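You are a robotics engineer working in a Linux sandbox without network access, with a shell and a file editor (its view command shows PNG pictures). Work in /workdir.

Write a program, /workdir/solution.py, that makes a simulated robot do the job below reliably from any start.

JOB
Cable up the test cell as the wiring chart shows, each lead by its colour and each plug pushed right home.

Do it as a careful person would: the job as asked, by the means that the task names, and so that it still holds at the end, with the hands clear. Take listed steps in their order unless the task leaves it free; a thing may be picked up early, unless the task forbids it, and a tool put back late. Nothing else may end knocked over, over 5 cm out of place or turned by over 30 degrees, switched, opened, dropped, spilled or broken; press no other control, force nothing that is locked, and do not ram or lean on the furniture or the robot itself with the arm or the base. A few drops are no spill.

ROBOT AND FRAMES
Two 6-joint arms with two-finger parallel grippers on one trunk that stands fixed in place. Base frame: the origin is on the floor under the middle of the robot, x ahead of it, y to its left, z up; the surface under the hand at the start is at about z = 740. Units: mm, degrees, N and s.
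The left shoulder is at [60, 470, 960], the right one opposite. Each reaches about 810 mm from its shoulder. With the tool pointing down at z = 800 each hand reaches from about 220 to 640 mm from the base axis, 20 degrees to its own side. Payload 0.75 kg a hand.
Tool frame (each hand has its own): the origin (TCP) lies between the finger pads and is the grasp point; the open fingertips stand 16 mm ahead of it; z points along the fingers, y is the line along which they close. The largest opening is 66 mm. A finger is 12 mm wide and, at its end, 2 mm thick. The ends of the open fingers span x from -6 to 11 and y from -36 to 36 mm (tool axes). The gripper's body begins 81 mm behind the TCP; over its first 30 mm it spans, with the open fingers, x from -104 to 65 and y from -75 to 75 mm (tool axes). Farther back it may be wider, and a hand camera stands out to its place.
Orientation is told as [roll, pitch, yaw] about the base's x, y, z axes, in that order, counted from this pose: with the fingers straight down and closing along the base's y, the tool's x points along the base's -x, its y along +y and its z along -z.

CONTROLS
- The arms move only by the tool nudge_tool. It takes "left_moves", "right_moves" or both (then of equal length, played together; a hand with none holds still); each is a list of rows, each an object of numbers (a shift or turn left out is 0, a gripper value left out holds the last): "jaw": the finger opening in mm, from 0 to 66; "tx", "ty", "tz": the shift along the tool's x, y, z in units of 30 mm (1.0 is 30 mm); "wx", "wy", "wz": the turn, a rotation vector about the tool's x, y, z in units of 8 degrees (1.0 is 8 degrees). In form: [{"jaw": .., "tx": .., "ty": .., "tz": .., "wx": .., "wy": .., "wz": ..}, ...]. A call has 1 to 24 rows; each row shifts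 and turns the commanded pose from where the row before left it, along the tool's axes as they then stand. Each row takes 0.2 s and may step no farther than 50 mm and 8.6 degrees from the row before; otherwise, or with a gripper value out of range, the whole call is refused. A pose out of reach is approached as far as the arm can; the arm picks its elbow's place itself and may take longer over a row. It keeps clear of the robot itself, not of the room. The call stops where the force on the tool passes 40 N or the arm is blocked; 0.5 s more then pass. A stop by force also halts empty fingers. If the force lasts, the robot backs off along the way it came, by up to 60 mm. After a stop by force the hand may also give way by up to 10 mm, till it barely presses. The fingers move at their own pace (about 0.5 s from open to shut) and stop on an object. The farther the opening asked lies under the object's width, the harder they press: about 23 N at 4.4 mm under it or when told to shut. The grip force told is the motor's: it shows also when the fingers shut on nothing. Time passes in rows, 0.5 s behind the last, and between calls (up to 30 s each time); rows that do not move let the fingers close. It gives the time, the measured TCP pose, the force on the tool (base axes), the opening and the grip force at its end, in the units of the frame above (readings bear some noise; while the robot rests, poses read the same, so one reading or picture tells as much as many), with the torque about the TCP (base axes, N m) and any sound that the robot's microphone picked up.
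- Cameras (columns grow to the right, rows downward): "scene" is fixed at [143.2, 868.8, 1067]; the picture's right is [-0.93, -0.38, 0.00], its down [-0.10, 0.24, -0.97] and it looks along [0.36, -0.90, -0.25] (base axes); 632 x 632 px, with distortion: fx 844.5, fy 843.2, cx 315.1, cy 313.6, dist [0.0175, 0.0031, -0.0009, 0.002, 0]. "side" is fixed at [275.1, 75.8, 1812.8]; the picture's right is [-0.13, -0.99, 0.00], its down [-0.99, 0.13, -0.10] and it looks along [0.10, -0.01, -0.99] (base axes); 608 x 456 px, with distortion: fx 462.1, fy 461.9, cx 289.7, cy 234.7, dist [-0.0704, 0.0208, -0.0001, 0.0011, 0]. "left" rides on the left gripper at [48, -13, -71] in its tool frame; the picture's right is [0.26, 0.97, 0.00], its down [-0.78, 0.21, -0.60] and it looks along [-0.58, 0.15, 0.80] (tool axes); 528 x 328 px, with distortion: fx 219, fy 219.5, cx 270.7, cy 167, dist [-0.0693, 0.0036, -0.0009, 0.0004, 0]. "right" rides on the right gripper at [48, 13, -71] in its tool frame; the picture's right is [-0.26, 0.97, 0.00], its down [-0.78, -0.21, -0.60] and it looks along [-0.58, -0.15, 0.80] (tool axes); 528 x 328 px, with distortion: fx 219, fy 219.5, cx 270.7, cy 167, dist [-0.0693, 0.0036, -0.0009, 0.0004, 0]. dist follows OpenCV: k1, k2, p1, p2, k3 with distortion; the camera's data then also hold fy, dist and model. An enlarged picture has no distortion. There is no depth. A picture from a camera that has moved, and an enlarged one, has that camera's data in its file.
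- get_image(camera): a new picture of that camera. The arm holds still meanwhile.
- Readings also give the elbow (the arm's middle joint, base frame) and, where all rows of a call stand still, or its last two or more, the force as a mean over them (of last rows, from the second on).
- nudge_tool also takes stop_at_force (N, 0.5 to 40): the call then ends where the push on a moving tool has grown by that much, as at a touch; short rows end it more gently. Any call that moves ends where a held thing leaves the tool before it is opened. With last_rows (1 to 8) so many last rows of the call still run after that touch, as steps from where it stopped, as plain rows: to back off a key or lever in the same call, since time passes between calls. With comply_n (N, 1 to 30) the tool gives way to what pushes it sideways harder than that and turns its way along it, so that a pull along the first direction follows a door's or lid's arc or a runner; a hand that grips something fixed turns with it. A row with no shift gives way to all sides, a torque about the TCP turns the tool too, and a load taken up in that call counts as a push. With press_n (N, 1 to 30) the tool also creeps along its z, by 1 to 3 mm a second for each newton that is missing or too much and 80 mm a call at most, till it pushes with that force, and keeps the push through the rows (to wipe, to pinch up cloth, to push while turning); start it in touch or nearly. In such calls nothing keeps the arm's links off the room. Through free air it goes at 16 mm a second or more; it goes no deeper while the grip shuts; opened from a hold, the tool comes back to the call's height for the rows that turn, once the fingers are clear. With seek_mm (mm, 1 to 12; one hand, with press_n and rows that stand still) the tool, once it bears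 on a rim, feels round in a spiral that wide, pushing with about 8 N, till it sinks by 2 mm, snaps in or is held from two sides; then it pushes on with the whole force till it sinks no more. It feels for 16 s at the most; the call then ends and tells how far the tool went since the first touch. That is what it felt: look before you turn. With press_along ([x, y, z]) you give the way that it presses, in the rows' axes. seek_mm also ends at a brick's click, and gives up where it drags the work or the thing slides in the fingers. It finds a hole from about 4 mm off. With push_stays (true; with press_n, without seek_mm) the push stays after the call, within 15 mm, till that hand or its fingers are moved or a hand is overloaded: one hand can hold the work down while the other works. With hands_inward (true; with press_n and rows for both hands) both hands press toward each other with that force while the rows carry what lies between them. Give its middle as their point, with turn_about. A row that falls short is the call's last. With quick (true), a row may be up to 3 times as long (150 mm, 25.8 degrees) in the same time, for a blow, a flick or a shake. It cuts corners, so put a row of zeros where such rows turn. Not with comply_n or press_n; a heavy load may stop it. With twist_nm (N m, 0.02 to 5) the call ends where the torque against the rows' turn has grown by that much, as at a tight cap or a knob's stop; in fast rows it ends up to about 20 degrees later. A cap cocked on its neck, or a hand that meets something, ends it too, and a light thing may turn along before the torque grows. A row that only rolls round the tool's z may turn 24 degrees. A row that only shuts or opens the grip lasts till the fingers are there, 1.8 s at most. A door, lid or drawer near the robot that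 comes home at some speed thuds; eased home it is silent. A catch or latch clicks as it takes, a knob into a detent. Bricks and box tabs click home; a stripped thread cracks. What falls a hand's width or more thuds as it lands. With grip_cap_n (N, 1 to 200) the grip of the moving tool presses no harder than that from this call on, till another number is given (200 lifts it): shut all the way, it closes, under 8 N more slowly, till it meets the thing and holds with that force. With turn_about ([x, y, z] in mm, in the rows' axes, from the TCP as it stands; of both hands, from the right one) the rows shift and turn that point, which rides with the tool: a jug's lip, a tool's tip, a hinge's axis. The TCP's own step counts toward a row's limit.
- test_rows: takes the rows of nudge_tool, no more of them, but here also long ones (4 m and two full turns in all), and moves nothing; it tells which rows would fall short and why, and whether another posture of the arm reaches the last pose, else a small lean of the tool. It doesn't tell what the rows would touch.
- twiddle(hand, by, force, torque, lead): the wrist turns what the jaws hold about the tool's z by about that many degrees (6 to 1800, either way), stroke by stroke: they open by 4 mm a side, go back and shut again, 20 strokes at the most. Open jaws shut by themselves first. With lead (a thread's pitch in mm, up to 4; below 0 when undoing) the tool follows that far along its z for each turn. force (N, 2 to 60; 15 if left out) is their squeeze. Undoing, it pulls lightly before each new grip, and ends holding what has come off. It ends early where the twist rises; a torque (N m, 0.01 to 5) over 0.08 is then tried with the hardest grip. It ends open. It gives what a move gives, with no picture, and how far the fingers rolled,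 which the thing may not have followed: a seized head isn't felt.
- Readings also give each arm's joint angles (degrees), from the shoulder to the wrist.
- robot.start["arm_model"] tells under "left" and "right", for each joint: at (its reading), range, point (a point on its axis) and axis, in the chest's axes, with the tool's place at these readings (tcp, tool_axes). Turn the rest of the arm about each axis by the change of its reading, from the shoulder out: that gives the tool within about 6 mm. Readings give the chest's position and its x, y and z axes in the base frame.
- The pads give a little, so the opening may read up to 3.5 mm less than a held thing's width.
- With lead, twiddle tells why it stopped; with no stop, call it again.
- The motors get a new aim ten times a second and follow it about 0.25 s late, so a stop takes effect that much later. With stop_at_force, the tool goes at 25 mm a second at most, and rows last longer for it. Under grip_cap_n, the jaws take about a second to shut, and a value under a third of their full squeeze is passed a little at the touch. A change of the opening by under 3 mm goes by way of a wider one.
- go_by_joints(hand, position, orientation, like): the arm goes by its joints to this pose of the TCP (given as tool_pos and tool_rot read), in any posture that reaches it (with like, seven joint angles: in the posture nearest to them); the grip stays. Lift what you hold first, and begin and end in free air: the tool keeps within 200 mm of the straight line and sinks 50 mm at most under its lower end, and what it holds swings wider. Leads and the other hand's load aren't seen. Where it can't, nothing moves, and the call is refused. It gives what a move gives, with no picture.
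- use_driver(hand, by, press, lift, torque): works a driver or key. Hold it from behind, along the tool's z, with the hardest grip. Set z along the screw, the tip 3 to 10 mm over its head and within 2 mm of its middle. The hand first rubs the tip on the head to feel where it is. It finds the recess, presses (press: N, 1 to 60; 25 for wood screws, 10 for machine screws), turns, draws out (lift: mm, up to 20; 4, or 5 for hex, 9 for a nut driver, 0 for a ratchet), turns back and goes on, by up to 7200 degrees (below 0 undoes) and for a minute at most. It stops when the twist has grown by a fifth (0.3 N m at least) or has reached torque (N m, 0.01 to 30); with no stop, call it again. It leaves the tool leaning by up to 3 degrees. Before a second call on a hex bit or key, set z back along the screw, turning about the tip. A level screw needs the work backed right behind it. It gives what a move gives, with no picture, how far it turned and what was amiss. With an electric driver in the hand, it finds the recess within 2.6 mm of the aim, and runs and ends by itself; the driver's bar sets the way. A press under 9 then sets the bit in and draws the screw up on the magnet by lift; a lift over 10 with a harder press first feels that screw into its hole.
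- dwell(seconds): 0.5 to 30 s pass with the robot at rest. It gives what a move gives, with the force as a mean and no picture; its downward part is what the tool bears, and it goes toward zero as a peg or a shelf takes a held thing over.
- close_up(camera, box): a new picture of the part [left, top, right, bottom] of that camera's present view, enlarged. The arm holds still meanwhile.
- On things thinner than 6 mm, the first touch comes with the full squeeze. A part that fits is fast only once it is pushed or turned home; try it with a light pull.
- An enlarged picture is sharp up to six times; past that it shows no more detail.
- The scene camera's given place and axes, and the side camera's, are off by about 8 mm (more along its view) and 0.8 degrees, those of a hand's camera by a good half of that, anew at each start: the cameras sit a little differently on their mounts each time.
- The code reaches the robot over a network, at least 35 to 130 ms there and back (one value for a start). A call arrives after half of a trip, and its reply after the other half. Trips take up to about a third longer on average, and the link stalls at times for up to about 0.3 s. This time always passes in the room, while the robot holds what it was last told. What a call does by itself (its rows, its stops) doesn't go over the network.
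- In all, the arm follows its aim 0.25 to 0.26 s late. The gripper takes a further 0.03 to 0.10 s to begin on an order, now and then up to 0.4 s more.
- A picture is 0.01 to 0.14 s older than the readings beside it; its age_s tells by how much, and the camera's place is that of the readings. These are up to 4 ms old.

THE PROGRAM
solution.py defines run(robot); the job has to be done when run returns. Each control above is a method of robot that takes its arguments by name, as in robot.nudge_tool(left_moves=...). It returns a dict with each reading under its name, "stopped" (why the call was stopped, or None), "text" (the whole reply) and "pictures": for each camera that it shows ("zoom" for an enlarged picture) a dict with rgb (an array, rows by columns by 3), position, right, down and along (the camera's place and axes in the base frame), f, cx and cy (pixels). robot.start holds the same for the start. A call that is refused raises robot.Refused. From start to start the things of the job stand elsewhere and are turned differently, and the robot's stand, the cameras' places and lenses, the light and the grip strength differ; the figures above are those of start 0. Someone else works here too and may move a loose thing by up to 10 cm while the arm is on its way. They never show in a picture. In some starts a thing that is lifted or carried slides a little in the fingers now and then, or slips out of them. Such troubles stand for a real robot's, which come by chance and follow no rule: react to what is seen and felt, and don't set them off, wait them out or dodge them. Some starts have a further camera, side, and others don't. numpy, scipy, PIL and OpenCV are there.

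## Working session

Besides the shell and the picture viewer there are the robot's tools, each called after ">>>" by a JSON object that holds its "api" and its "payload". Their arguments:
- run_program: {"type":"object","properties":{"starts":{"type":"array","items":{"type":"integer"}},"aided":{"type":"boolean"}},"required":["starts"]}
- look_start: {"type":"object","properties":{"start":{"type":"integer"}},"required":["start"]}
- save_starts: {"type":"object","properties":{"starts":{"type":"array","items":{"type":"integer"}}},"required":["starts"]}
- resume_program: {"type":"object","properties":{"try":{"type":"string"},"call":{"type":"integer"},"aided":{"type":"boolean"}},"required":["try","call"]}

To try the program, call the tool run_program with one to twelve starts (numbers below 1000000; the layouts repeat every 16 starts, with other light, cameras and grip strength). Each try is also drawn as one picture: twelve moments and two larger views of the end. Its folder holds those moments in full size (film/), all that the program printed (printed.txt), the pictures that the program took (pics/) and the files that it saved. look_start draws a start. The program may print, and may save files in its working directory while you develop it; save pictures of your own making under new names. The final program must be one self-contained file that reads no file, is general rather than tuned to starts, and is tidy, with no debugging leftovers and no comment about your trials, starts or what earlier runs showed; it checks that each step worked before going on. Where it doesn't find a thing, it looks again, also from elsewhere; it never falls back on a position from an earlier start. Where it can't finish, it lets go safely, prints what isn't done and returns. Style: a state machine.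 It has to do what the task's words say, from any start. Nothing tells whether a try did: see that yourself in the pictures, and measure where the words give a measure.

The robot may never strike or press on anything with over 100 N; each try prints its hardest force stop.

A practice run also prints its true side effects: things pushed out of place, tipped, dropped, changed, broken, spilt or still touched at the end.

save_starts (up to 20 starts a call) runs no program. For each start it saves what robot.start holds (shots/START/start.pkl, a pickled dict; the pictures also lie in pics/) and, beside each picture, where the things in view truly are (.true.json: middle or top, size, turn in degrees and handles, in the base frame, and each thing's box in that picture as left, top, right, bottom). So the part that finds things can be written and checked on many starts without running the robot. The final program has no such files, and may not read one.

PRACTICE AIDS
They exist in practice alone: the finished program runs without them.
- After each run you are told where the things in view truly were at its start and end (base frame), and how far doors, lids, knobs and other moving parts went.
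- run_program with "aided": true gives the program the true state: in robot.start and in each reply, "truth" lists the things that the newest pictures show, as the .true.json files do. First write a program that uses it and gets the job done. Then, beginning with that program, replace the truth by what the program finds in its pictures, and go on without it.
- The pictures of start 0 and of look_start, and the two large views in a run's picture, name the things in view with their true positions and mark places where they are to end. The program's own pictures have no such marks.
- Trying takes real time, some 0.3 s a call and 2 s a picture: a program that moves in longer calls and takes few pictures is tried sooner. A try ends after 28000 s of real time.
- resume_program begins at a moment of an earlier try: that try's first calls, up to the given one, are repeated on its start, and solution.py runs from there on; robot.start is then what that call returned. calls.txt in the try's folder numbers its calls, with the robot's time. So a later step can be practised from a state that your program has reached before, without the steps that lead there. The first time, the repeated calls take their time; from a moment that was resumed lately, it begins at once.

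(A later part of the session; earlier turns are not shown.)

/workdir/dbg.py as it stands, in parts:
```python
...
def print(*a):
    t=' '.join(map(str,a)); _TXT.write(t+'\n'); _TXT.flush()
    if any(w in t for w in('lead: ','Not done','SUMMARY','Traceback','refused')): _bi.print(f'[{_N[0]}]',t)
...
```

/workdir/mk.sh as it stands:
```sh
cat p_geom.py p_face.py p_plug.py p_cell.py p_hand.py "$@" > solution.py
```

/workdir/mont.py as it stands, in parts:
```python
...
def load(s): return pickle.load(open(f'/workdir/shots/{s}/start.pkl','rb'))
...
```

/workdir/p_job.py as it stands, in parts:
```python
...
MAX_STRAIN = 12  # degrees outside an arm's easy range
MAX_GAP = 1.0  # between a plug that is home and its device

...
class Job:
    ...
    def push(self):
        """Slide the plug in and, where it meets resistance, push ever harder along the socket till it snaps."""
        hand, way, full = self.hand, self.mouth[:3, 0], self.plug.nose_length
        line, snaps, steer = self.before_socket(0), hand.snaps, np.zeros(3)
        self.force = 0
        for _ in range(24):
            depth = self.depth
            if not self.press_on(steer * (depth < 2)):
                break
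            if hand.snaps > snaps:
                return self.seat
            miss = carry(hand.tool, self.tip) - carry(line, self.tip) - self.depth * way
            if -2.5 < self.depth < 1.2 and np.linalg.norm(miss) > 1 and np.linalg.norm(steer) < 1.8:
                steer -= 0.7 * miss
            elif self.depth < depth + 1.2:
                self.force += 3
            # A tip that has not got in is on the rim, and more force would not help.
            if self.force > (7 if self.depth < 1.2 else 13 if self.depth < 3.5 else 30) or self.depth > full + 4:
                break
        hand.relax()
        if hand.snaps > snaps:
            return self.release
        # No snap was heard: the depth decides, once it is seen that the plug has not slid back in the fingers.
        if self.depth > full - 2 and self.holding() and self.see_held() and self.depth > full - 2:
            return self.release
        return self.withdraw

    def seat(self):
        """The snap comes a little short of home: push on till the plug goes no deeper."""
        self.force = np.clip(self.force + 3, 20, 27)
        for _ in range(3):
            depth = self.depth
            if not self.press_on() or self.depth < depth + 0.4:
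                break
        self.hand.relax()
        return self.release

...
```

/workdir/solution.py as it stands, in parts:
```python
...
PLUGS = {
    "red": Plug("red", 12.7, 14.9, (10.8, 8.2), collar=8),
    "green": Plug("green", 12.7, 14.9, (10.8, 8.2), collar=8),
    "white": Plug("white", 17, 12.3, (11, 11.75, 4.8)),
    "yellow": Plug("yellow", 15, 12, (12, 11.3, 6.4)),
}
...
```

>>> {"api": "run_program", "payload": {"starts": [112,113,114,115,116,117,118,119,120,121,126,127]}}

```text
start 112: the program ran to its end; ended at 540 s after 411 calls; force stops 0; side effects: none; picture: runs/033_start112/film.png
truly, at the start (base frame, mm): red lead middle [357.0, 366.0, 743.0]; red plug middle [487.0, 315.0, 747.0], turned -130.0 degrees; red plug middle [429.0, 246.0, 747.0], turned -130.0 degrees; green lead middle [361.0, 183.0, 743.0]; green plug middle [500.0, 170.0, 747.0], turned -114.0 degrees; green plug middle [464.0, 88.0, 747.0], turned -114.0 degrees; white lead middle [326.0, -5.0, 743.0]; white plug middle [466.0, 1.0, 746.0], turned -106.0 degrees; white plug middle [441.0, -85.0, 746.0], turned -106.0 degrees; yellow lead middle [278.0, -182.0, 743.0]; yellow plug middle [410.0, -228.0, 746.0], turned -128.0 degrees; yellow plug middle [355.0, -299.0, 746.0], turned -128.0 degrees
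truly, at the end (base frame, mm): red lead middle [426.0, 193.0, 758.0]; red plug middle [566.0, 326.0, 780.0], turned -98.0 degrees; red plug middle [522.0, 24.0, 780.0], turned -98.0 degrees; green lead middle [408.0, 144.0, 756.0]; green plug middle [547.0, 197.0, 780.0], turned -97.0 degrees; green plug middle [530.0, 79.0, 780.0], turned -98.0 degrees; white lead middle [369.0, -117.0, 755.0]; white plug middle [506.0, -89.0, 780.0], turned -98.0 degrees; white plug middle [490.0, -203.0, 780.0], turned -98.0 degrees; yellow lead middle [379.0, -196.0, 758.0]; yellow plug middle [514.0, -35.0, 780.0], turned -98.0 degrees; yellow plug middle [465.0, -378.0, 780.0], turned -98.0 degrees

start 113: the program ran to its end; ended at 568 s after 409 calls; force stops 0; side effects: none; picture: runs/033_start113/film.png
truly, at the start (base frame, mm): red lead middle [270.0, 399.0, 739.0]; red plug middle [395.0, 338.0, 747.0], turned -134.0 degrees; red plug middle [334.0, 275.0, 747.0], turned -134.0 degrees; green lead middle [328.0, 25.0, 743.0]; green plug middle [459.0, 75.0, 747.0], turned -88.0 degrees; green plug middle [463.0, -15.0, 747.0], turned -88.0 degrees; white lead middle [296.0, -151.0, 744.0]; white plug middle [428.0, -119.0, 746.0], turned -89.0 degrees; white plug middle [428.0, -208.0, 746.0], turned -96.0 degrees; yellow lead middle [293.0, -209.0, 743.0]; yellow plug middle [427.0, -171.0, 746.0], turned -90.0 degrees; yellow plug middle [427.0, -261.0, 746.0], turned -91.0 degrees
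truly, at the end (base frame, mm): red lead middle [424.0, 191.0, 757.0]; red plug middle [566.0, 326.0, 780.0], turned -98.0 degrees; red plug middle [522.0, 25.0, 779.0], turned -98.0 degrees; green lead middle [410.0, 164.0, 756.0]; green plug middle [547.0, 198.0, 780.0], turned -98.0 degrees; green plug middle [530.0, 79.0, 780.0], turned -98.0 degrees; white lead middle [369.0, -122.0, 756.0]; white plug middle [506.0, -89.0, 780.0], turned -98.0 degrees; white plug middle [490.0, -203.0, 780.0], turned -98.0 degrees; yellow lead middle [379.0, -193.0, 756.0]; yellow plug middle [514.0, -35.0, 780.0], turned -98.0 degrees; yellow plug middle [465.0, -378.0, 780.0], turned -98.0 degrees

start 114: the program ran to its end; ended at 574 s after 406 calls; force stops 1, the hardest at 40 N; side effects: none; picture: runs/033_start114/film.png
truly, at the start (base frame, mm): red lead middle [362.0, 233.0, 743.0]; red plug middle [465.0, 329.0, 747.0], turned -66.0 degrees; red plug middle [502.0, 247.0, 747.0], turned -66.0 degrees; green lead middle [315.0, 130.0, 745.0]; green plug middle [454.0, 146.0, 748.0], turned -100.0 degrees; green plug middle [438.0, 62.0, 748.0], turned -100.0 degrees; white lead middle [320.0, 12.0, 744.0]; white plug middle [457.0, -16.0, 746.0], turned -120.0 degrees; white plug middle [412.0, -94.0, 746.0], turned -120.0 degrees; yellow lead middle [298.0, -165.0, 743.0]; yellow plug middle [439.0, -171.0, 746.0], turned -111.0 degrees; yellow plug middle [406.0, -255.0, 746.0], turned -111.0 degrees
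truly, at the end (base frame, mm): red lead middle [425.0, 194.0, 757.0]; red plug middle [566.0, 326.0, 780.0], turned -98.0 degrees; red plug middle [522.0, 24.0, 780.0], turned -98.0 degrees; green lead middle [425.0, 91.0, 759.0]; green plug middle [547.0, 197.0, 780.0], turned -97.0 degrees; green plug middle [530.0, 79.0, 780.0], turned -97.0 degrees; white lead middle [377.0, -105.0, 756.0]; white plug middle [506.0, -89.0, 780.0], turned -98.0 degrees; white plug middle [490.0, -203.0, 779.0], turned -98.0 degrees; yellow lead middle [379.0, -193.0, 755.0]; yellow plug middle [514.0, -35.0, 780.0], turned -98.0 degrees; yellow plug middle [465.0, -378.0, 780.0], turned -98.0 degrees

start 115: the program ran to its end; ended at 534 s after 394 calls; force stops 0; side effects: none; picture: runs/033_start115/film.png
truly, at the start (base frame, mm): red lead middle [343.0, 380.0, 743.0]; red plug middle [479.0, 345.0, 747.0], turned -123.0 degrees; red plug middle [430.0, 270.0, 747.0], turned -123.0 degrees; green lead middle [322.0, 156.0, 743.0]; green plug middle [455.0, 199.0, 747.0], turned -91.0 degrees; green plug middle [454.0, 109.0, 747.0], turned -91.0 degrees; white lead middle [256.0, -60.0, 743.0]; white plug middle [373.0, 18.0, 746.0], turned -75.0 degrees; white plug middle [396.0, -69.0, 746.0], turned -75.0 degrees; yellow lead middle [271.0, -342.0, 743.0]; yellow plug middle [378.0, -251.0, 746.0], turned -68.0 degrees; yellow plug middle [411.0, -334.0, 746.0], turned -68.0 degrees
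truly, at the end (base frame, mm): red lead middle [425.0, 191.0, 759.0]; red plug middle [566.0, 326.0, 781.0], turned -98.0 degrees; red plug middle [523.0, 25.0, 780.0], turned -98.0 degrees; green lead middle [409.0, 147.0, 755.0]; green plug middle [547.0, 198.0, 780.0], turned -98.0 degrees; green plug middle [530.0, 79.0, 780.0], turned -98.0 degrees; white lead middle [367.0, -132.0, 756.0]; white plug middle [506.0, -89.0, 780.0], turned -98.0 degrees; white plug middle [490.0, -203.0, 780.0], turned -98.0 degrees; yellow lead middle [378.0, -193.0, 758.0]; yellow plug middle [514.0, -35.0, 780.0], turned -98.0 degrees; yellow plug middle [465.0, -378.0, 780.0], turned -98.0 degrees

start 116: the program ran to its end; ended at 558 s after 404 calls; force stops 0; side effects: none; picture: runs/033_start116/film.png
truly, at the start (base frame, mm): red lead middle [359.0, 254.0, 743.0]; red plug middle [497.0, 281.0, 747.0], turned -98.0 degrees; red plug middle [484.0, 192.0, 747.0], turned -98.0 degrees; green lead middle [261.0, 32.0, 744.0]; green plug middle [385.0, 99.0, 747.0], turned -80.0 degrees; green plug middle [395.0, 10.0, 748.0], turned -76.0 degrees; white lead middle [337.0, -119.0, 744.0]; white plug middle [463.0, -59.0, 746.0], turned -83.0 degrees; white plug middle [473.0, -148.0, 746.0], turned -84.0 degrees; yellow lead middle [289.0, -207.0, 744.0]; yellow plug middle [429.0, -193.0, 746.0], turned -102.0 degrees; yellow plug middle [410.0, -282.0, 746.0], turned -104.0 degrees
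truly, at the end (base frame, mm): red lead middle [426.0, 196.0, 756.0]; red plug middle [566.0, 326.0, 780.0], turned -98.0 degrees; red plug middle [523.0, 25.0, 780.0], turned -98.0 degrees; green lead middle [415.0, 114.0, 758.0]; green plug middle [547.0, 198.0, 779.0], turned -97.0 degrees; green plug middle [530.0, 79.0, 780.0], turned -98.0 degrees; white lead middle [387.0, -85.0, 758.0]; white plug middle [506.0, -89.0, 780.0], turned -98.0 degrees; white plug middle [490.0, -203.0, 780.0], turned -98.0 degrees; yellow lead middle [380.0, -194.0, 758.0]; yellow plug middle [515.0, -35.0, 780.0], turned -98.0 degrees; yellow plug middle [465.0, -378.0, 780.0], turned -98.0 degrees

start 117: the program ran to its end; ended at 528 s after 400 calls; force stops 0; side effects: none; picture: runs/033_start117/film.png
truly, at the start (base frame, mm): red lead middle [344.0, 225.0, 744.0]; red plug middle [457.0, 300.0, 747.0], turned -80.0 degrees; red plug middle [486.0, 213.0, 747.0], turned -72.0 degrees; green lead middle [298.0, 186.0, 743.0]; green plug middle [432.0, 163.0, 748.0], turned -116.0 degrees; green plug middle [397.0, 80.0, 747.0], turned -117.0 degrees; white lead middle [281.0, -59.0, 743.0]; white plug middle [398.0, 18.0, 746.0], turned -76.0 degrees; white plug middle [421.0, -69.0, 746.0], turned -76.0 degrees; yellow lead middle [306.0, -239.0, 743.0]; yellow plug middle [439.0, -285.0, 746.0], turned -128.0 degrees; yellow plug middle [384.0, -356.0, 746.0], turned -128.0 degrees
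truly, at the end (base frame, mm): red lead middle [427.0, 199.0, 759.0]; red plug middle [566.0, 326.0, 780.0], turned -97.0 degrees; red plug middle [522.0, 25.0, 780.0], turned -99.0 degrees; green lead middle [408.0, 140.0, 755.0]; green plug middle [548.0, 198.0, 780.0], turned -98.0 degrees; green plug middle [530.0, 79.0, 780.0], turned -98.0 degrees; white lead middle [370.0, -124.0, 755.0]; white plug middle [506.0, -89.0, 780.0], turned -98.0 degrees; white plug middle [490.0, -203.0, 780.0], turned -98.0 degrees; yellow lead middle [379.0, -189.0, 760.0]; yellow plug middle [514.0, -35.0, 780.0], turned -98.0 degrees; yellow plug middle [465.0, -378.0, 780.0], turned -98.0 degrees

start 118: the program ran to its end; ended at 532 s after 402 calls; force stops 0; side effects: none; picture: runs/033_start118/film.png
truly, at the start (base frame, mm): red lead middle [333.0, 312.0, 744.0]; red plug middle [444.0, 398.0, 747.0], turned -71.0 degrees; red plug middle [473.0, 314.0, 747.0], turned -71.0 degrees; green lead middle [331.0, 200.0, 744.0]; green plug middle [461.0, 153.0, 747.0], turned -127.0 degrees; green plug middle [408.0, 79.0, 747.0], turned -128.0 degrees; white lead middle [328.0, -82.0, 743.0]; white plug middle [461.0, -127.0, 746.0], turned -127.0 degrees; white plug middle [406.0, -199.0, 746.0], turned -127.0 degrees; yellow lead middle [278.0, -260.0, 743.0]; yellow plug middle [419.0, -266.0, 746.0], turned -111.0 degrees; yellow plug middle [386.0, -350.0, 746.0], turned -111.0 degrees
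truly, at the end (base frame, mm): red lead middle [425.0, 189.0, 756.0]; red plug middle [566.0, 326.0, 780.0], turned -98.0 degrees; red plug middle [522.0, 25.0, 780.0], turned -98.0 degrees; green lead middle [408.0, 145.0, 756.0]; green plug middle [547.0, 198.0, 780.0], turned -98.0 degrees; green plug middle [530.0, 79.0, 780.0], turned -98.0 degrees; white lead middle [371.0, -118.0, 755.0]; white plug middle [506.0, -89.0, 780.0], turned -98.0 degrees; white plug middle [490.0, -203.0, 780.0], turned -98.0 degrees; yellow lead middle [378.0, -189.0, 760.0]; yellow plug middle [514.0, -35.0, 780.0], turned -98.0 degrees; yellow plug middle [465.0, -378.0, 780.0], turned -98.0 degrees

start 119: the program ran to its end; ended at 535 s after 411 calls; force stops 0; side effects: none; picture: runs/033_start119/film.png
truly, at the start (base frame, mm): red lead middle [363.0, 340.0, 743.0]; red plug middle [503.0, 329.0, 747.0], turned -113.0 degrees; red plug middle [467.0, 246.0, 747.0], turned -113.0 degrees; green lead middle [340.0, 102.0, 743.0]; green plug middle [452.0, 186.0, 747.0], turned -72.0 degrees; green plug middle [480.0, 100.0, 747.0], turned -72.0 degrees; white lead middle [290.0, -119.0, 743.0]; white plug middle [432.0, -114.0, 746.0], turned -108.0 degrees; white plug middle [405.0, -199.0, 747.0], turned -109.0 degrees; yellow lead middle [266.0, -209.0, 744.0]; yellow plug middle [398.0, -256.0, 746.0], turned -128.0 degrees; yellow plug middle [343.0, -327.0, 746.0], turned -128.0 degrees
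truly, at the end (base frame, mm): red lead middle [424.0, 190.0, 758.0]; red plug middle [566.0, 326.0, 780.0], turned -98.0 degrees; red plug middle [523.0, 24.0, 780.0], turned -98.0 degrees; green lead middle [409.0, 147.0, 755.0]; green plug middle [548.0, 198.0, 780.0], turned -98.0 degrees; green plug middle [530.0, 79.0, 780.0], turned -98.0 degrees; white lead middle [406.0, -77.0, 761.0]; white plug middle [506.0, -89.0, 780.0], turned -98.0 degrees; white plug middle [490.0, -203.0, 780.0], turned -99.0 degrees; yellow lead middle [379.0, -201.0, 760.0]; yellow plug middle [514.0, -35.0, 780.0], turned -98.0 degrees; yellow plug middle [465.0, -378.0, 780.0], turned -98.0 degrees

start 120: the program ran to its end; ended at 552 s after 417 calls; force stops 0; side effects: none; picture: runs/033_start120/film.png
truly, at the start (base frame, mm): red lead middle [325.0, 325.0, 743.0]; red plug middle [453.0, 381.0, 747.0], turned -85.0 degrees; red plug middle [461.0, 291.0, 747.0], turned -85.0 degrees; green lead middle [307.0, 79.0, 745.0]; green plug middle [443.0, 109.0, 747.0], turned -95.0 degrees; green plug middle [435.0, 20.0, 747.0], turned -98.0 degrees; white lead middle [315.0, -45.0, 743.0]; white plug middle [455.0, -45.0, 746.0], turned -108.0 degrees; white plug middle [427.0, -130.0, 746.0], turned -108.0 degrees; yellow lead middle [276.0, -299.0, 743.0]; yellow plug middle [378.0, -203.0, 746.0], turned -66.0 degrees; yellow plug middle [416.0, -285.0, 746.0], turned -66.0 degrees
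truly, at the end (base frame, mm): red lead middle [421.0, 186.0, 758.0]; red plug middle [566.0, 326.0, 780.0], turned -98.0 degrees; red plug middle [522.0, 25.0, 780.0], turned -99.0 degrees; green lead middle [424.0, 179.0, 756.0]; green plug middle [548.0, 198.0, 780.0], turned -98.0 degrees; green plug middle [530.0, 79.0, 780.0], turned -98.0 degrees; white lead middle [370.0, -118.0, 755.0]; white plug middle [506.0, -89.0, 780.0], turned -98.0 degrees; white plug middle [490.0, -203.0, 780.0], turned -98.0 degrees; yellow lead middle [380.0, -192.0, 760.0]; yellow plug middle [514.0, -35.0, 780.0], turned -98.0 degrees; yellow plug middle [465.0, -378.0, 780.0], turned -98.0 degrees

start 121: the program ran to its end; ended at 575 s after 416 calls; force stops 0; side effects: none; picture: runs/033_start121/film.png
truly, at the start (base frame, mm): red lead middle [378.0, 314.0, 743.0]; red plug middle [471.0, 401.0, 747.0], turned -66.0 degrees; red plug middle [526.0, 339.0, 747.0], turned -66.0 degrees; green lead middle [314.0, 139.0, 743.0]; green plug middle [445.0, 169.0, 747.0], turned -97.0 degrees; green plug middle [444.0, 79.0, 747.0], turned -98.0 degrees; white lead middle [333.0, -135.0, 744.0]; white plug middle [439.0, -49.0, 746.0], turned -66.0 degrees; white plug middle [477.0, -131.0, 746.0], turned -67.0 degrees; yellow lead middle [265.0, -277.0, 743.0]; yellow plug middle [395.0, -232.0, 747.0], turned -96.0 degrees; yellow plug middle [399.0, -332.0, 746.0], turned -92.0 degrees
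truly, at the end (base frame, mm): red lead middle [425.0, 190.0, 758.0]; red plug middle [566.0, 326.0, 780.0], turned -98.0 degrees; red plug middle [522.0, 24.0, 780.0], turned -98.0 degrees; green lead middle [411.0, 153.0, 755.0]; green plug middle [548.0, 198.0, 780.0], turned -98.0 degrees; green plug middle [530.0, 79.0, 780.0], turned -98.0 degrees; white lead middle [369.0, -119.0, 755.0]; white plug middle [506.0, -89.0, 780.0], turned -98.0 degrees; white plug middle [490.0, -203.0, 780.0], turned -98.0 degrees; yellow lead middle [379.0, -195.0, 756.0]; yellow plug middle [514.0, -35.0, 780.0], turned -98.0 degrees; yellow plug middle [465.0, -378.0, 780.0], turned -98.0 degrees

start 126: the program ran to its end; ended at 546 s after 411 calls; force stops 0; side effects: none; picture: runs/033_start126/film.png
truly, at the start (base frame, mm): red lead middle [390.0, 404.0, 743.0]; red plug middle [523.0, 359.0, 747.0], turned -127.0 degrees; red plug middle [468.0, 288.0, 747.0], turned -127.0 degrees; green lead middle [323.0, 175.0, 743.0]; green plug middle [447.0, 112.0, 747.0], turned -136.0 degrees; green plug middle [383.0, 49.0, 747.0], turned -136.0 degrees; white lead middle [315.0, -142.0, 743.0]; white plug middle [454.0, -125.0, 746.0], turned -102.0 degrees; white plug middle [436.0, -213.0, 746.0], turned -102.0 degrees; yellow lead middle [263.0, -332.0, 743.0]; yellow plug middle [400.0, -304.0, 746.0], turned -97.0 degrees; yellow plug middle [389.0, -393.0, 746.0], turned -97.0 degrees
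truly, at the end (base frame, mm): red lead middle [425.0, 190.0, 758.0]; red plug middle [566.0, 326.0, 780.0], turned -98.0 degrees; red plug middle [522.0, 24.0, 780.0], turned -98.0 degrees; green lead middle [412.0, 157.0, 755.0]; green plug middle [547.0, 198.0, 780.0], turned -98.0 degrees; green plug middle [530.0, 79.0, 780.0], turned -98.0 degrees; white lead middle [371.0, -122.0, 755.0]; white plug middle [506.0, -89.0, 780.0], turned -98.0 degrees; white plug middle [490.0, -203.0, 780.0], turned -98.0 degrees; yellow lead middle [379.0, -188.0, 760.0]; yellow plug middle [514.0, -35.0, 780.0], turned -98.0 degrees; yellow plug middle [465.0, -378.0, 780.0], turned -98.0 degrees

start 127: the program ran to its end; ended at 562 s after 416 calls; force stops 0; side effects: none; picture: runs/033_start127/film.png
truly, at the start (base frame, mm): red lead middle [344.0, 269.0, 744.0]; red plug middle [486.0, 280.0, 747.0], turned -102.0 degrees; red plug middle [463.0, 193.0, 747.0], turned -108.0 degrees; green lead middle [374.0, 110.0, 743.0]; green plug middle [510.0, 147.0, 747.0], turned -97.0 degrees; green plug middle [502.0, 57.0, 747.0], turned -95.0 degrees; white lead middle [342.0, -69.0, 743.0]; white plug middle [455.0, 13.0, 746.0], turned -73.0 degrees; white plug middle [482.0, -73.0, 746.0], turned -73.0 degrees; yellow lead middle [269.0, -237.0, 743.0]; yellow plug middle [409.0, -254.0, 746.0], turned -116.0 degrees; yellow plug middle [370.0, -336.0, 746.0], turned -116.0 degrees
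truly, at the end (base frame, mm): red lead middle [426.0, 193.0, 758.0]; red plug middle [566.0, 326.0, 780.0], turned -97.0 degrees; red plug middle [522.0, 24.0, 780.0], turned -98.0 degrees; green lead middle [408.0, 140.0, 755.0]; green plug middle [548.0, 198.0, 780.0], turned -98.0 degrees; green plug middle [530.0, 79.0, 780.0], turned -98.0 degrees; white lead middle [368.0, -121.0, 756.0]; white plug middle [506.0, -89.0, 780.0], turned -98.0 degrees; white plug middle [490.0, -203.0, 780.0], turned -98.0 degrees; yellow lead middle [378.0, -194.0, 758.0]; yellow plug middle [514.0, -35.0, 780.0], turned -98.0 degrees; yellow plug middle [465.0, -378.0, 780.0], turned -98.0 degrees
```

```bash
cd /workdir; cmp solution.py runs/033_start114/solution.py && echo same; cat runs/033_*/printed.txt | head; grep -n -i -B8 -A6 "stop" runs/033_start114/calls.txt | cut -c1-220 | head -50; sed -n 100,104p runs/033_start114/calls.txt | cut -c1-300; ls runs/033_start114/film; ls runs/033_start114/pics | wc -l
```

```text
same
100 130.6 s nudge_tool
101 133.3 s nudge_tool
102 136.9 s nudge_tool
103 137.1 s close_up
104 140.0 s nudge_tool
00_0s.png
01_26s.png
02_50s.png
03_86s.png
04_109s.png
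05_137s.png
06_174s.png
07_218s.png
08_274s.png
09_379s.png
10_471s.png
11_574s.png
246
```

View /workdir/runs/033_start114/film.png

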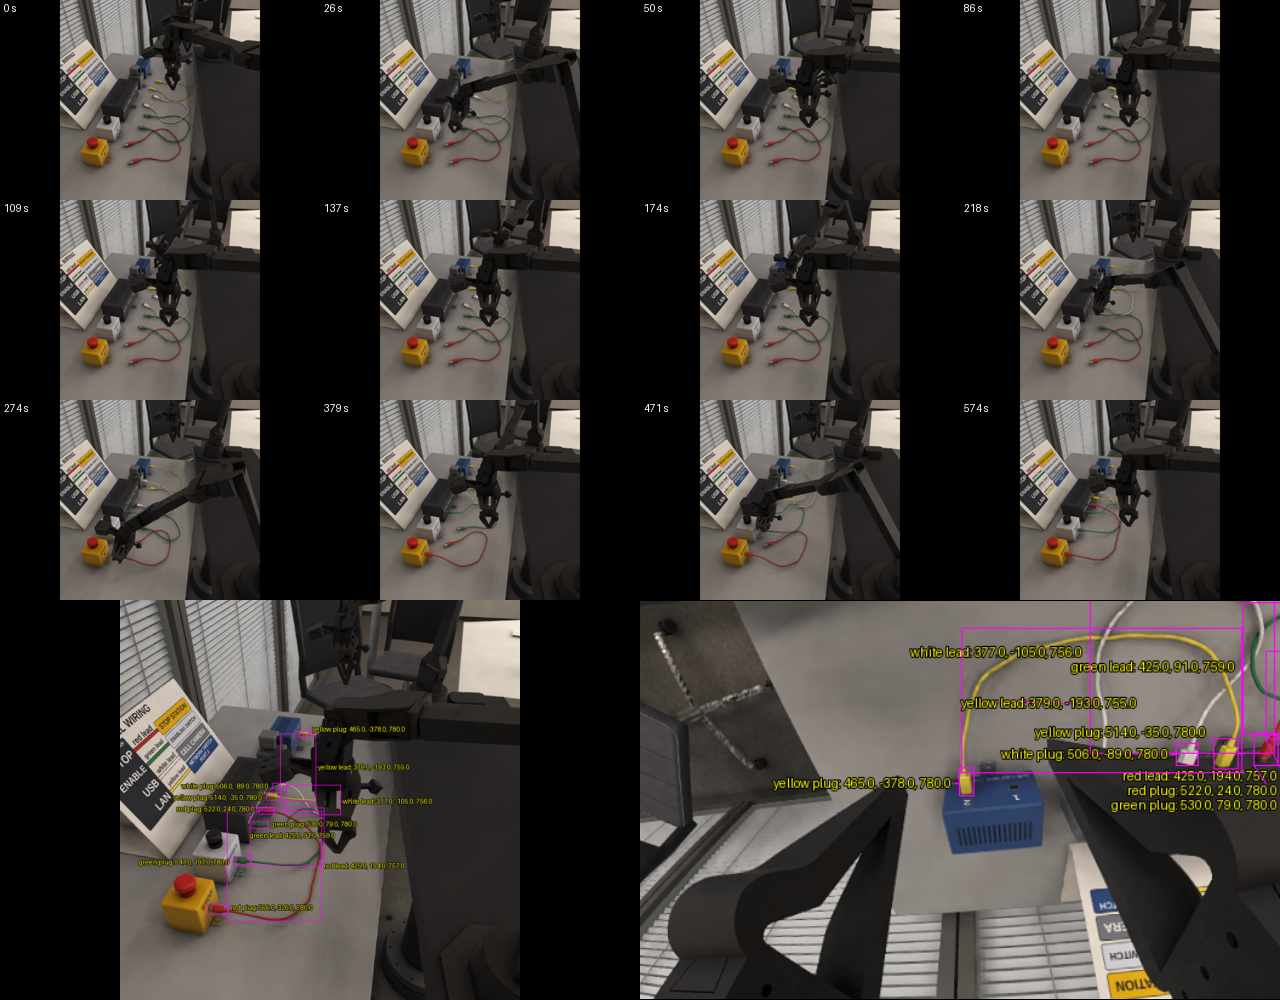

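```bash
cd /workdir; grep -n go_by runs/033_start114/calls.txt | cut -d: -f2 | tr '\n' ';'; echo; python3 - <<'E'
L=[l.split() for l in open('/workdir/runs/033_start114/calls.txt') if l[0].isdigit()]
s=''
for l in L:
    c={'nudge_tool':'n','close_up':'.','go_by_joints':'G'}.get(l[3],'?')
    s+=(f'\n{l[0]:>4} {l[1]:>6} ' if int(l[0])%50==1 else '')+c
print(s)
E
ls runs/033_start114/pics | head -5
```

```text
1 1.7 s go_by_joints;2 3.0 s go_by_joints;34 44.1 s go_by_joints;35 45.3 s go_by_joints;144 195.9 s go_by_joints;179 244.7 s go_by_joints;223 309.4 s go_by_joints;263 370.4 s go_by_joints;266 375.1 s go_by_joints;306 437.3 s go_by_joints;391 558.2 s go_by_joints;404 570.0 s go_by_joints;406 574.2 s go_by_joints;

   1    1.7 GGn.n..n...n.n.nn.n.nn.n.n.n.n.n.GGn.n..n...n.n.n.
  51   64.8 n.n.n.nn.n.n.n.n.n.nn.nnnn..n.n..nnnnnnnnnnnnnnnnn
 101  133.3 nn.n.n.nnn.nnnn..n.n..nnnnnnnnnnnnnnnnnnnn.Gn.n.nn
 151  207.3 .nnnn..n.n..nnnnnnnnnnnnnnnnGn.n.n.nnn.nnnn..n.n..
 201  278.4 nnnnnnnnnnnnnnnnnnn.n.Gn.n.n.nn.nnnn..n.n..nnnnnnn
 251  350.8 nnnnnnnnnnnnGn.Gn.n.nn.nnnn..n.n..nnnnnnnnnnnnnnnn
 301  425.0 nnnnnGn.n.nnn.nnnn..n.n..nnnnnnnnnnnnnnnnnnn.n.nn.
 351  503.7 nnnn..n.n..nnnnnnnnnnnnnnnnn..n..n..n..nGn..n..n..
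 401  568.8 n..GnG
000_left.json
000_left.png
000_right.json
000_right.png
000_scene.json
```

```bash
cd /workdir; cp solution.py final_033.py; sed -n 243,268p runs/033_start114/calls.txt | tr '\n' ';'; echo; cat > fmax.py <<'E'
from dev import *
import collections
R=collections.defaultdict(list)
for d in sorted(glob.glob('runs/03[12]_*')):
    L=pickle.load(open(d+'/log.pkl','rb')); last=0; snapped=False
    for t,n,k in L['log']:
        if t=='bear':
            if k['relax']: snapped=False; continue
            if snapped: R[(k['colour'],k['socket'][0][:4])].append((np.linalg.norm(k['F']),k['force']))
            if k['snaps']>0 and k['nose'] is not None and k['nose'][0]>PLUGS[k['colour']].nose_length-2.5 and k['force']>=12: snapped=True
for key,v in sorted(R.items()):
    a=np.array(v); print(key,len(a),'F mean',a[:,0].mean().round(1),'top',np.sort(a[:,0])[-5:].round(),'nominal',a[:,1].mean().round(1))
E
python3 fmax.py
```

```text
243 340.8 s close_up;244 342.5 s nudge_tool;245 343.9 s nudge_tool;246 345.0 s nudge_tool;247 346.0 s nudge_tool;248 347.1 s nudge_tool;249 348.3 s nudge_tool;250 349.6 s nudge_tool;251 350.8 s nudge_tool;252 351.9 s nudge_tool;253 353.1 s nudge_tool;254 354.4 s nudge_tool;255 355.6 s nudge_tool;256 356.8 s nudge_tool;257 358.3 s nudge_tool;258 359.4 s nudge_tool;259 362.6 s nudge_tool;260 364.0 s nudge_tool;261 366.7 s nudge_tool;262 368.9 s nudge_tool;263 370.4 s go_by_joints;264 373.3 s nudge_tool;265 373.4 s close_up;266 375.1 s go_by_joints;267 378.7 s nudge_tool;268 378.9 s close_up;
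('green', 'cont') 27 F mean 30.3 top [35. 36. 37. 37. 38.] nominal 19.4
('green', 'enab') 35 F mean 27.0 top [33. 33. 34. 34. 38.] nominal 18.2
('red', 'cont') 43 F mean 28.6 top [36. 36. 37. 37. 38.] nominal 20.5
('red', 'stop') 35 F mean 28.1 top [35. 36. 36. 36. 37.] nominal 18.4
('white', 'cell') 44 F mean 24.1 top [29. 30. 30. 31. 31.] nominal 22.7
('white', 'cont') 27 F mean 27.2 top [31. 32. 32. 33. 33.] nominal 24.2
('yellow', 'cont') 28 F mean 27.9 top [33. 33. 33. 34. 36.] nominal 24.5
('yellow', 'netw') 34 F mean 24.8 top [29. 29. 29. 29. 30.] nominal 19.7
```

```bash
cd /workdir; cat > solution.py <<'E'
def run(robot):
    print(robot.start["stopped"])
    print(robot.start["text"])
E
cat > fpre.py <<'E'
from dev import *
import collections
R=collections.defaultdict(list)
for d in sorted(glob.glob('runs/02[89]_*')+glob.glob('runs/03[012]_*')):
    L=pickle.load(open(d+'/log.pkl','rb')); sn={'left':0,'right':0}; h=[]
    for t,n,k in L['log']:
        if t=='bear':
            if k['relax']: h=[]; sn[k['side']]=k['snaps']; continue
            if k['snaps']>sn[k['side']] and h: R[k['colour']].append((max(h),k['force'])); h=[]; sn[k['side']]=k['snaps']
            h.append(np.linalg.norm(k['F']))
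for key,v in sorted(R.items()):
    a=np.array(v); print(key,len(a),'reading before snap',np.sort(a[:,0])[-6:].round(),'nominal',np.percentile(a[:,1],[0,10,50,90,100]).round())
E
python3 fpre.py
```

```text
green 92 reading before snap [26. 26. 26. 27. 28. 28.] nominal [ 9. 12. 15. 18. 21.]
red 92 reading before snap [28. 29. 29. 29. 30. 30.] nominal [ 9. 12. 15. 18. 21.]
white 93 reading before snap [25. 26. 26. 26. 27. 27.] nominal [15. 18. 21. 24. 27.]
yellow 93 reading before snap [28. 29. 29. 30. 30. 30.] nominal [12. 15. 18. 24. 27.]
```

>>> {"api": "resume_program", "payload": {"try": "033_start114", "call": 259}}

```text
start 114: the program ran to its end; ended at 363 s after 0 calls; force stops 1, the hardest at 40 N; side effects: cell white lead a is still touched; picture: runs/034_start114/film.png
truly, at the start (base frame, mm): red lead middle [362.0, 233.0, 743.0]; red plug middle [465.0, 329.0, 747.0], turned -66.0 degrees; red plug middle [502.0, 247.0, 747.0], turned -66.0 degrees; green lead middle [315.0, 130.0, 745.0]; green plug middle [454.0, 146.0, 748.0], turned -100.0 degrees; green plug middle [438.0, 62.0, 748.0], turned -100.0 degrees; white lead middle [320.0, 12.0, 744.0]; white plug middle [457.0, -16.0, 746.0], turned -120.0 degrees; white plug middle [412.0, -94.0, 746.0], turned -120.0 degrees; yellow lead middle [298.0, -165.0, 743.0]; yellow plug middle [439.0, -171.0, 746.0], turned -111.0 degrees; yellow plug middle [406.0, -255.0, 746.0], turned -111.0 degrees
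truly, at the end (base frame, mm): red lead middle [412.0, 263.0, 750.0]; red plug middle [566.0, 326.0, 780.0], turned -98.0 degrees; red plug middle [504.0, 247.0, 747.0], turned -62.0 degrees; green lead middle [380.0, 64.0, 753.0]; green plug middle [461.0, 152.0, 747.0], turned -71.0 degrees; green plug middle [530.0, 79.0, 780.0], turned -98.0 degrees; white lead middle [373.0, -112.0, 758.0]; white plug middle [506.0, -89.0, 780.0], turned -98.0 degrees; white plug middle [490.0, -203.0, 780.0], turned -98.0 degrees; yellow lead middle [321.0, -272.0, 749.0]; yellow plug middle [440.0, -173.0, 746.0], turned -83.0 degrees; yellow plug middle [465.0, -378.0, 780.0], turned -98.0 degrees; wiring chart middle [788.0, -44.0, 873.0], turned -98.0 degrees
None
time: 362.6
left_tool_pos: [336.4, 324.5, 1006.4]
left_tool_rot: [-1.3, -1.9, 2.5]
left_contact_force: [1.2, 0.0, -0.4]
left_wrist_torque: [0.0, -0.02, 0.01]
left_finger_gap: 66.0
left_finger_force: 0.1
left_joint angles: [27.6, -9.3, 0.0, 110.7, 0.2, 76.3, 30.0]
left_elbow: [70.4, 467.3, 1266.9]
right_tool_pos: [498.4, -83.4, 795.6]
right_tool_rot: [2.8, -28.9, -10.9]
right_contact_force: [1.8, 3.2, 2.1]
right_wrist_torque: [-0.27, 0.1, -0.19]
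right_finger_gap: 15.8
right_finger_force: 32.4
right_joint angles: [49.1, 47.6, 0.0, 72.0, -32.3, 47.3, 78.8]
right_elbow: [231.0, -271.9, 1115.6]
right joints allow a turn about the tool's z of: [90.0, -250.0]
chest position: [-0.1, -0.0, 960.0]
chest axes: [[1.0, 0.0, 0.0002], [0.0, 1.0, 0.0001], [-0.0002, -0.0001, 1.0]]
stops so far: 1, the hardest at 40 N
```

>>> {"api": "resume_program", "payload": {"try": "033_start114", "call": 258}}

```text
start 114: the program ran to its end; ended at 359 s after 0 calls; force stops 1, the hardest at 40 N; side effects: cell white lead a is still touched; picture: runs/035_start114/film.png
truly, at the start (base frame, mm): red lead middle [362.0, 233.0, 743.0]; red plug middle [465.0, 329.0, 747.0], turned -66.0 degrees; red plug middle [502.0, 247.0, 747.0], turned -66.0 degrees; green lead middle [315.0, 130.0, 745.0]; green plug middle [454.0, 146.0, 748.0], turned -100.0 degrees; green plug middle [438.0, 62.0, 748.0], turned -100.0 degrees; white lead middle [320.0, 12.0, 744.0]; white plug middle [457.0, -16.0, 746.0], turned -120.0 degrees; white plug middle [412.0, -94.0, 746.0], turned -120.0 degrees; yellow lead middle [298.0, -165.0, 743.0]; yellow plug middle [439.0, -171.0, 746.0], turned -111.0 degrees; yellow plug middle [406.0, -255.0, 746.0], turned -111.0 degrees
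truly, at the end (base frame, mm): red lead middle [412.0, 263.0, 750.0]; red plug middle [566.0, 326.0, 780.0], turned -98.0 degrees; red plug middle [504.0, 247.0, 747.0], turned -62.0 degrees; green lead middle [380.0, 64.0, 754.0]; green plug middle [461.0, 152.0, 747.0], turned -71.0 degrees; green plug middle [530.0, 79.0, 780.0], turned -98.0 degrees; white lead middle [373.0, -112.0, 758.0]; white plug middle [506.0, -89.0, 780.0], turned -98.0 degrees; white plug middle [490.0, -203.0, 780.0], turned -98.0 degrees; yellow lead middle [321.0, -272.0, 749.0]; yellow plug middle [440.0, -173.0, 746.0], turned -83.0 degrees; yellow plug middle [465.0, -378.0, 780.0], turned -98.0 degrees; wiring chart middle [788.0, -44.0, 873.0], turned -98.0 degrees
None
time: 359.4
left_tool_pos: [336.4, 324.5, 1006.3]
left_tool_rot: [-1.3, -1.9, 2.5]
left_contact_force: [1.3, -0.1, -0.5]
left_wrist_torque: [0.0, -0.02, 0.01]
left_finger_gap: 66.0
left_finger_force: 0.1
left_joint angles: [27.6, -9.3, 0.0, 110.7, 0.2, 76.3, 30.0]
left_elbow: [70.4, 467.3, 1266.9]
right_tool_pos: [498.3, -83.5, 795.6]
right_tool_rot: [2.9, -28.9, -10.6]
right_contact_force: [-23.3, -10.8, 1.6]
right_wrist_torque: [0.15, 0.29, -0.11]
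right_finger_gap: 15.8
right_finger_force: 32.4
right_joint angles: [49.1, 47.4, 0.0, 72.4, -32.3, 46.8, 78.6]
right_elbow: [231.0, -272.9, 1116.6]
right joints allow a turn about the tool's z of: [90.0, -250.0]
chest position: [-0.3, -0.0, 960.0]
chest axes: [[1.0, 0.0, 0.0004], [0.0, 1.0, 0.0001], [-0.0004, -0.0001, 1.0]]
stops so far: 1, the hardest at 40 N
```

```bash
cd /workdir; sh mk.sh p_job.py dbg.py; python3 -c "import solution"; rm -f log.txt; python3 - <<'E'
L=[l.split() for l in open('/workdir/runs/033_start114/calls.txt') if l[0].isdigit()]
t=0; out=[]
for l in L[:259]:
    out.append(f"{l[0]}{ {'nudge_tool':':','close_up':'c','go_by_joints':'G'}[l[3]]}{float(l[1])-t:.1f}"); t=float(l[1])
print(' '.join(out[66:]))
E
```

```text
67c0.1 68:3.0 69c0.1 70:2.1 71:2.2 72c0.2 73:1.4 74:2.5 75:3.4 76:2.5 77c0.1 78c0.2 79:2.9 80c0.1 81:2.2 82c0.1 83c0.2 84:1.6 85:1.5 86:1.1 87:1.1 88:1.0 89:1.1 90:1.0 91:1.3 92:1.0 93:1.1 94:1.2 95:1.2 96:1.3 97:1.0 98:1.3 99:2.0 100:1.5 101:2.7 102:3.6 103c0.2 104:2.9 105c0.1 106:2.9 107c0.2 108:1.9 109:1.2 110:2.0 111c0.2 112:1.5 113:2.4 114:3.1 115:2.4 116c0.2 117c0.2 118:2.9 119c0.1 120:2.1 121c0.1 122c0.4 123:1.7 124:1.5 125:1.0 126:1.1 127:1.0 128:1.2 129:1.1 130:1.2 131:1.1 132:1.2 133:1.2 134:1.3 135:1.2 136:1.3 137:1.2 138:1.0 139:2.8 140:1.4 141:2.7 142:3.4 143c0.2 144G2.2 145:4.2 146c0.1 147:2.7 148c0.1 149:2.1 150:2.0 151c0.2 152:1.4 153:2.3 154:1.8 155:2.1 156c0.1 157c0.2 158:3.1 159c0.2 160:2.3 161c0.1 162c1.0 163:1.9 164:1.6 165:1.1 166:1.0 167:1.1 168:1.2 169:1.1 170:1.2 171:1.1 172:1.2 173:1.3 174:1.0 175:1.8 176:1.3 177:1.4 178:2.6 179G0.9 180:2.9 181c0.1 182:3.6 183c0.1 184:3.0 185c0.2 186:3.1 187:1.4 188:2.3 189c0.1 190:2.4 191:2.0 192:3.0 193:1.9 194c0.1 195c0.2 196:2.9 197c0.1 198:2.3 199c0.2 200c0.1 201:1.7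 202:1.6 203:1.1 204:1.0 205:1.1 206:1.0 207:1.3 208:1.3 209:1.0 210:1.0 211:1.3 212:1.2 213:1.1 214:1.1 215:1.4 216:2.1 217:1.4 218:2.7 219:3.7 220c0.1 221:2.6 222c0.1 223G1.8 224:5.0 225c0.2 226:3.2 227c0.1 228:3.2 229c0.1 230:1.9 231:2.1 232c0.1 233:1.5 234:3.0 235:2.5 236:2.5 237c0.1 238c0.2 239:2.9 240c0.1 241:2.1 242c0.2 243c0.4 244:1.7 245:1.4 246:1.1 247:1.0 248:1.1 249:1.2 250:1.3 251:1.2 252:1.1 253:1.2 254:1.3 255:1.2 256:1.2 257:1.5 258:1.1 259:3.2
```

>>> {"api": "run_program", "payload": {"starts": [114]}}

```text
start 114: the program ran to its end; ended at 601 s after 429 calls; force stops 0; side effects: none; picture: runs/036_start114/film.png
truly, at the start (base frame, mm): red lead middle [362.0, 233.0, 743.0]; red plug middle [465.0, 329.0, 747.0], turned -66.0 degrees; red plug middle [502.0, 247.0, 747.0], turned -66.0 degrees; green lead middle [315.0, 130.0, 745.0]; green plug middle [454.0, 146.0, 748.0], turned -100.0 degrees; green plug middle [438.0, 62.0, 748.0], turned -100.0 degrees; white lead middle [320.0, 12.0, 744.0]; white plug middle [457.0, -16.0, 746.0], turned -120.0 degrees; white plug middle [412.0, -94.0, 746.0], turned -120.0 degrees; yellow lead middle [298.0, -165.0, 743.0]; yellow plug middle [439.0, -171.0, 746.0], turned -111.0 degrees; yellow plug middle [406.0, -255.0, 746.0], turned -111.0 degrees
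truly, at the end (base frame, mm): red lead middle [425.0, 195.0, 757.0]; red plug middle [566.0, 326.0, 780.0], turned -98.0 degrees; red plug middle [522.0, 24.0, 779.0], turned -98.0 degrees; green lead middle [424.0, 92.0, 758.0]; green plug middle [548.0, 198.0, 780.0], turned -98.0 degrees; green plug middle [530.0, 79.0, 780.0], turned -98.0 degrees; white lead middle [377.0, -104.0, 756.0]; white plug middle [506.0, -89.0, 780.0], turned -99.0 degrees; white plug middle [490.0, -203.0, 779.0], turned -98.0 degrees; yellow lead middle [379.0, -193.0, 755.0]; yellow plug middle [514.0, -35.0, 780.0], turned -98.0 degrees; yellow plug middle [465.0, -378.0, 780.0], turned -98.0 degrees
[429] SUMMARY home 8 picks 8 pushes 9 calls 429 real 1026 cpu 31
```

```bash
cd /workdir; cat > solution.py <<'E'
def run(robot):
    print(robot.start["stopped"])
    print([l for l in robot.start["text"].splitlines() if not l.startswith(("right", "chest"))])
E
```

```text
(no output)
```

>>> {"api": "resume_program", "payload": {"try": "033_start114", "call": 175}}

```text
start 114: the program ran to its end; ended at 239 s after 0 calls; force stops 1, the hardest at 40 N; side effects: cell green lead b is still touched; picture: runs/037_start114/film.png
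truly, at the start (base frame, mm): red lead middle [362.0, 233.0, 743.0]; red plug middle [465.0, 329.0, 747.0], turned -66.0 degrees; red plug middle [502.0, 247.0, 747.0], turned -66.0 degrees; green lead middle [315.0, 130.0, 745.0]; green plug middle [454.0, 146.0, 748.0], turned -100.0 degrees; green plug middle [438.0, 62.0, 748.0], turned -100.0 degrees; white lead middle [320.0, 12.0, 744.0]; white plug middle [457.0, -16.0, 746.0], turned -120.0 degrees; white plug middle [412.0, -94.0, 746.0], turned -120.0 degrees; yellow lead middle [298.0, -165.0, 743.0]; yellow plug middle [439.0, -171.0, 746.0], turned -111.0 degrees; yellow plug middle [406.0, -255.0, 746.0], turned -111.0 degrees
truly, at the end (base frame, mm): red lead middle [362.0, 233.0, 743.0]; red plug middle [465.0, 329.0, 747.0], turned -66.0 degrees; red plug middle [502.0, 247.0, 747.0], turned -66.0 degrees; green lead middle [365.0, 120.0, 752.0]; green plug middle [455.0, 147.0, 747.0], turned -102.0 degrees; green plug middle [530.0, 79.0, 781.0], turned -98.0 degrees; white lead middle [370.0, -68.0, 751.0]; white plug middle [494.0, -14.0, 746.0], turned -107.0 degrees; white plug middle [490.0, -203.0, 780.0], turned -98.0 degrees; yellow lead middle [321.0, -271.0, 750.0]; yellow plug middle [440.0, -173.0, 746.0], turned -84.0 degrees; yellow plug middle [465.0, -378.0, 780.0], turned -98.0 degrees; wiring chart middle [788.0, -44.0, 873.0], turned -98.0 degrees
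stopped in row 5 (left hand): the force on the tool passed its limit at 40 N (the readings are from after the stop); the commanded pose is now the measured one
['time: 238.5', 'left_tool_pos: [523.9, 76.2, 794.9]', 'left_tool_rot: [-1.1, -15.8, -4.8]', 'left_contact_force: [-2.4, 3.0, 1.6]', 'left_wrist_torque: [-0.22, -0.23, 0.02]', 'left_finger_gap: 12.1', 'left_finger_force: 31.8', 'left_joint angles: [43.2, 54.7, 0.0, 54.3, -10.4, 58.3, 42.7]', 'left_elbow: [264.4, 281.3, 1085.9]', "left joints allow a turn about the tool's z of: [210.0, -130.0]", 'stops so far: 1, the hardest at 40 N', 'stopped in row 5 (left hand): the force on the tool passed its limit at 40 N (the readings are from after the stop); the commanded pose is now the measured one']
```

```bash
cd /workdir; python3 - <<'E'
s=open('p_job.py').read()
for a,b in [
('''        self.force = np.clip(self.force + 3, 20, 27)
''','''        self.force = np.clip(self.force - 2, 13, 21)
'''),
('''            if self.force > (7 if self.depth < 1.2 else 13 if self.depth < 3.5 else 30) or self.depth > full + 4:
                break
''','''            most = 7 if self.depth < 1.2 else 13 if self.depth < 3.5 else 30
            if self.force > most or np.linalg.norm(hand.force) > MAX_FORCE or self.depth > full + 4:
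                break
'''),
('''MAX_GAP = 1.0''','''MAX_FORCE = 32  # as read, with the joints' friction
MAX_GAP = 1.0'''),
]:
    assert s.count(a)==1,a
    s=s.replace(a,b)
open('p_job.py','w').write(s)
E
sh mk.sh p_job.py dbg.py; python3 -c "import solution"; rm -f log.txt; wc -l solution.py
```

```text
1727 solution.py
```

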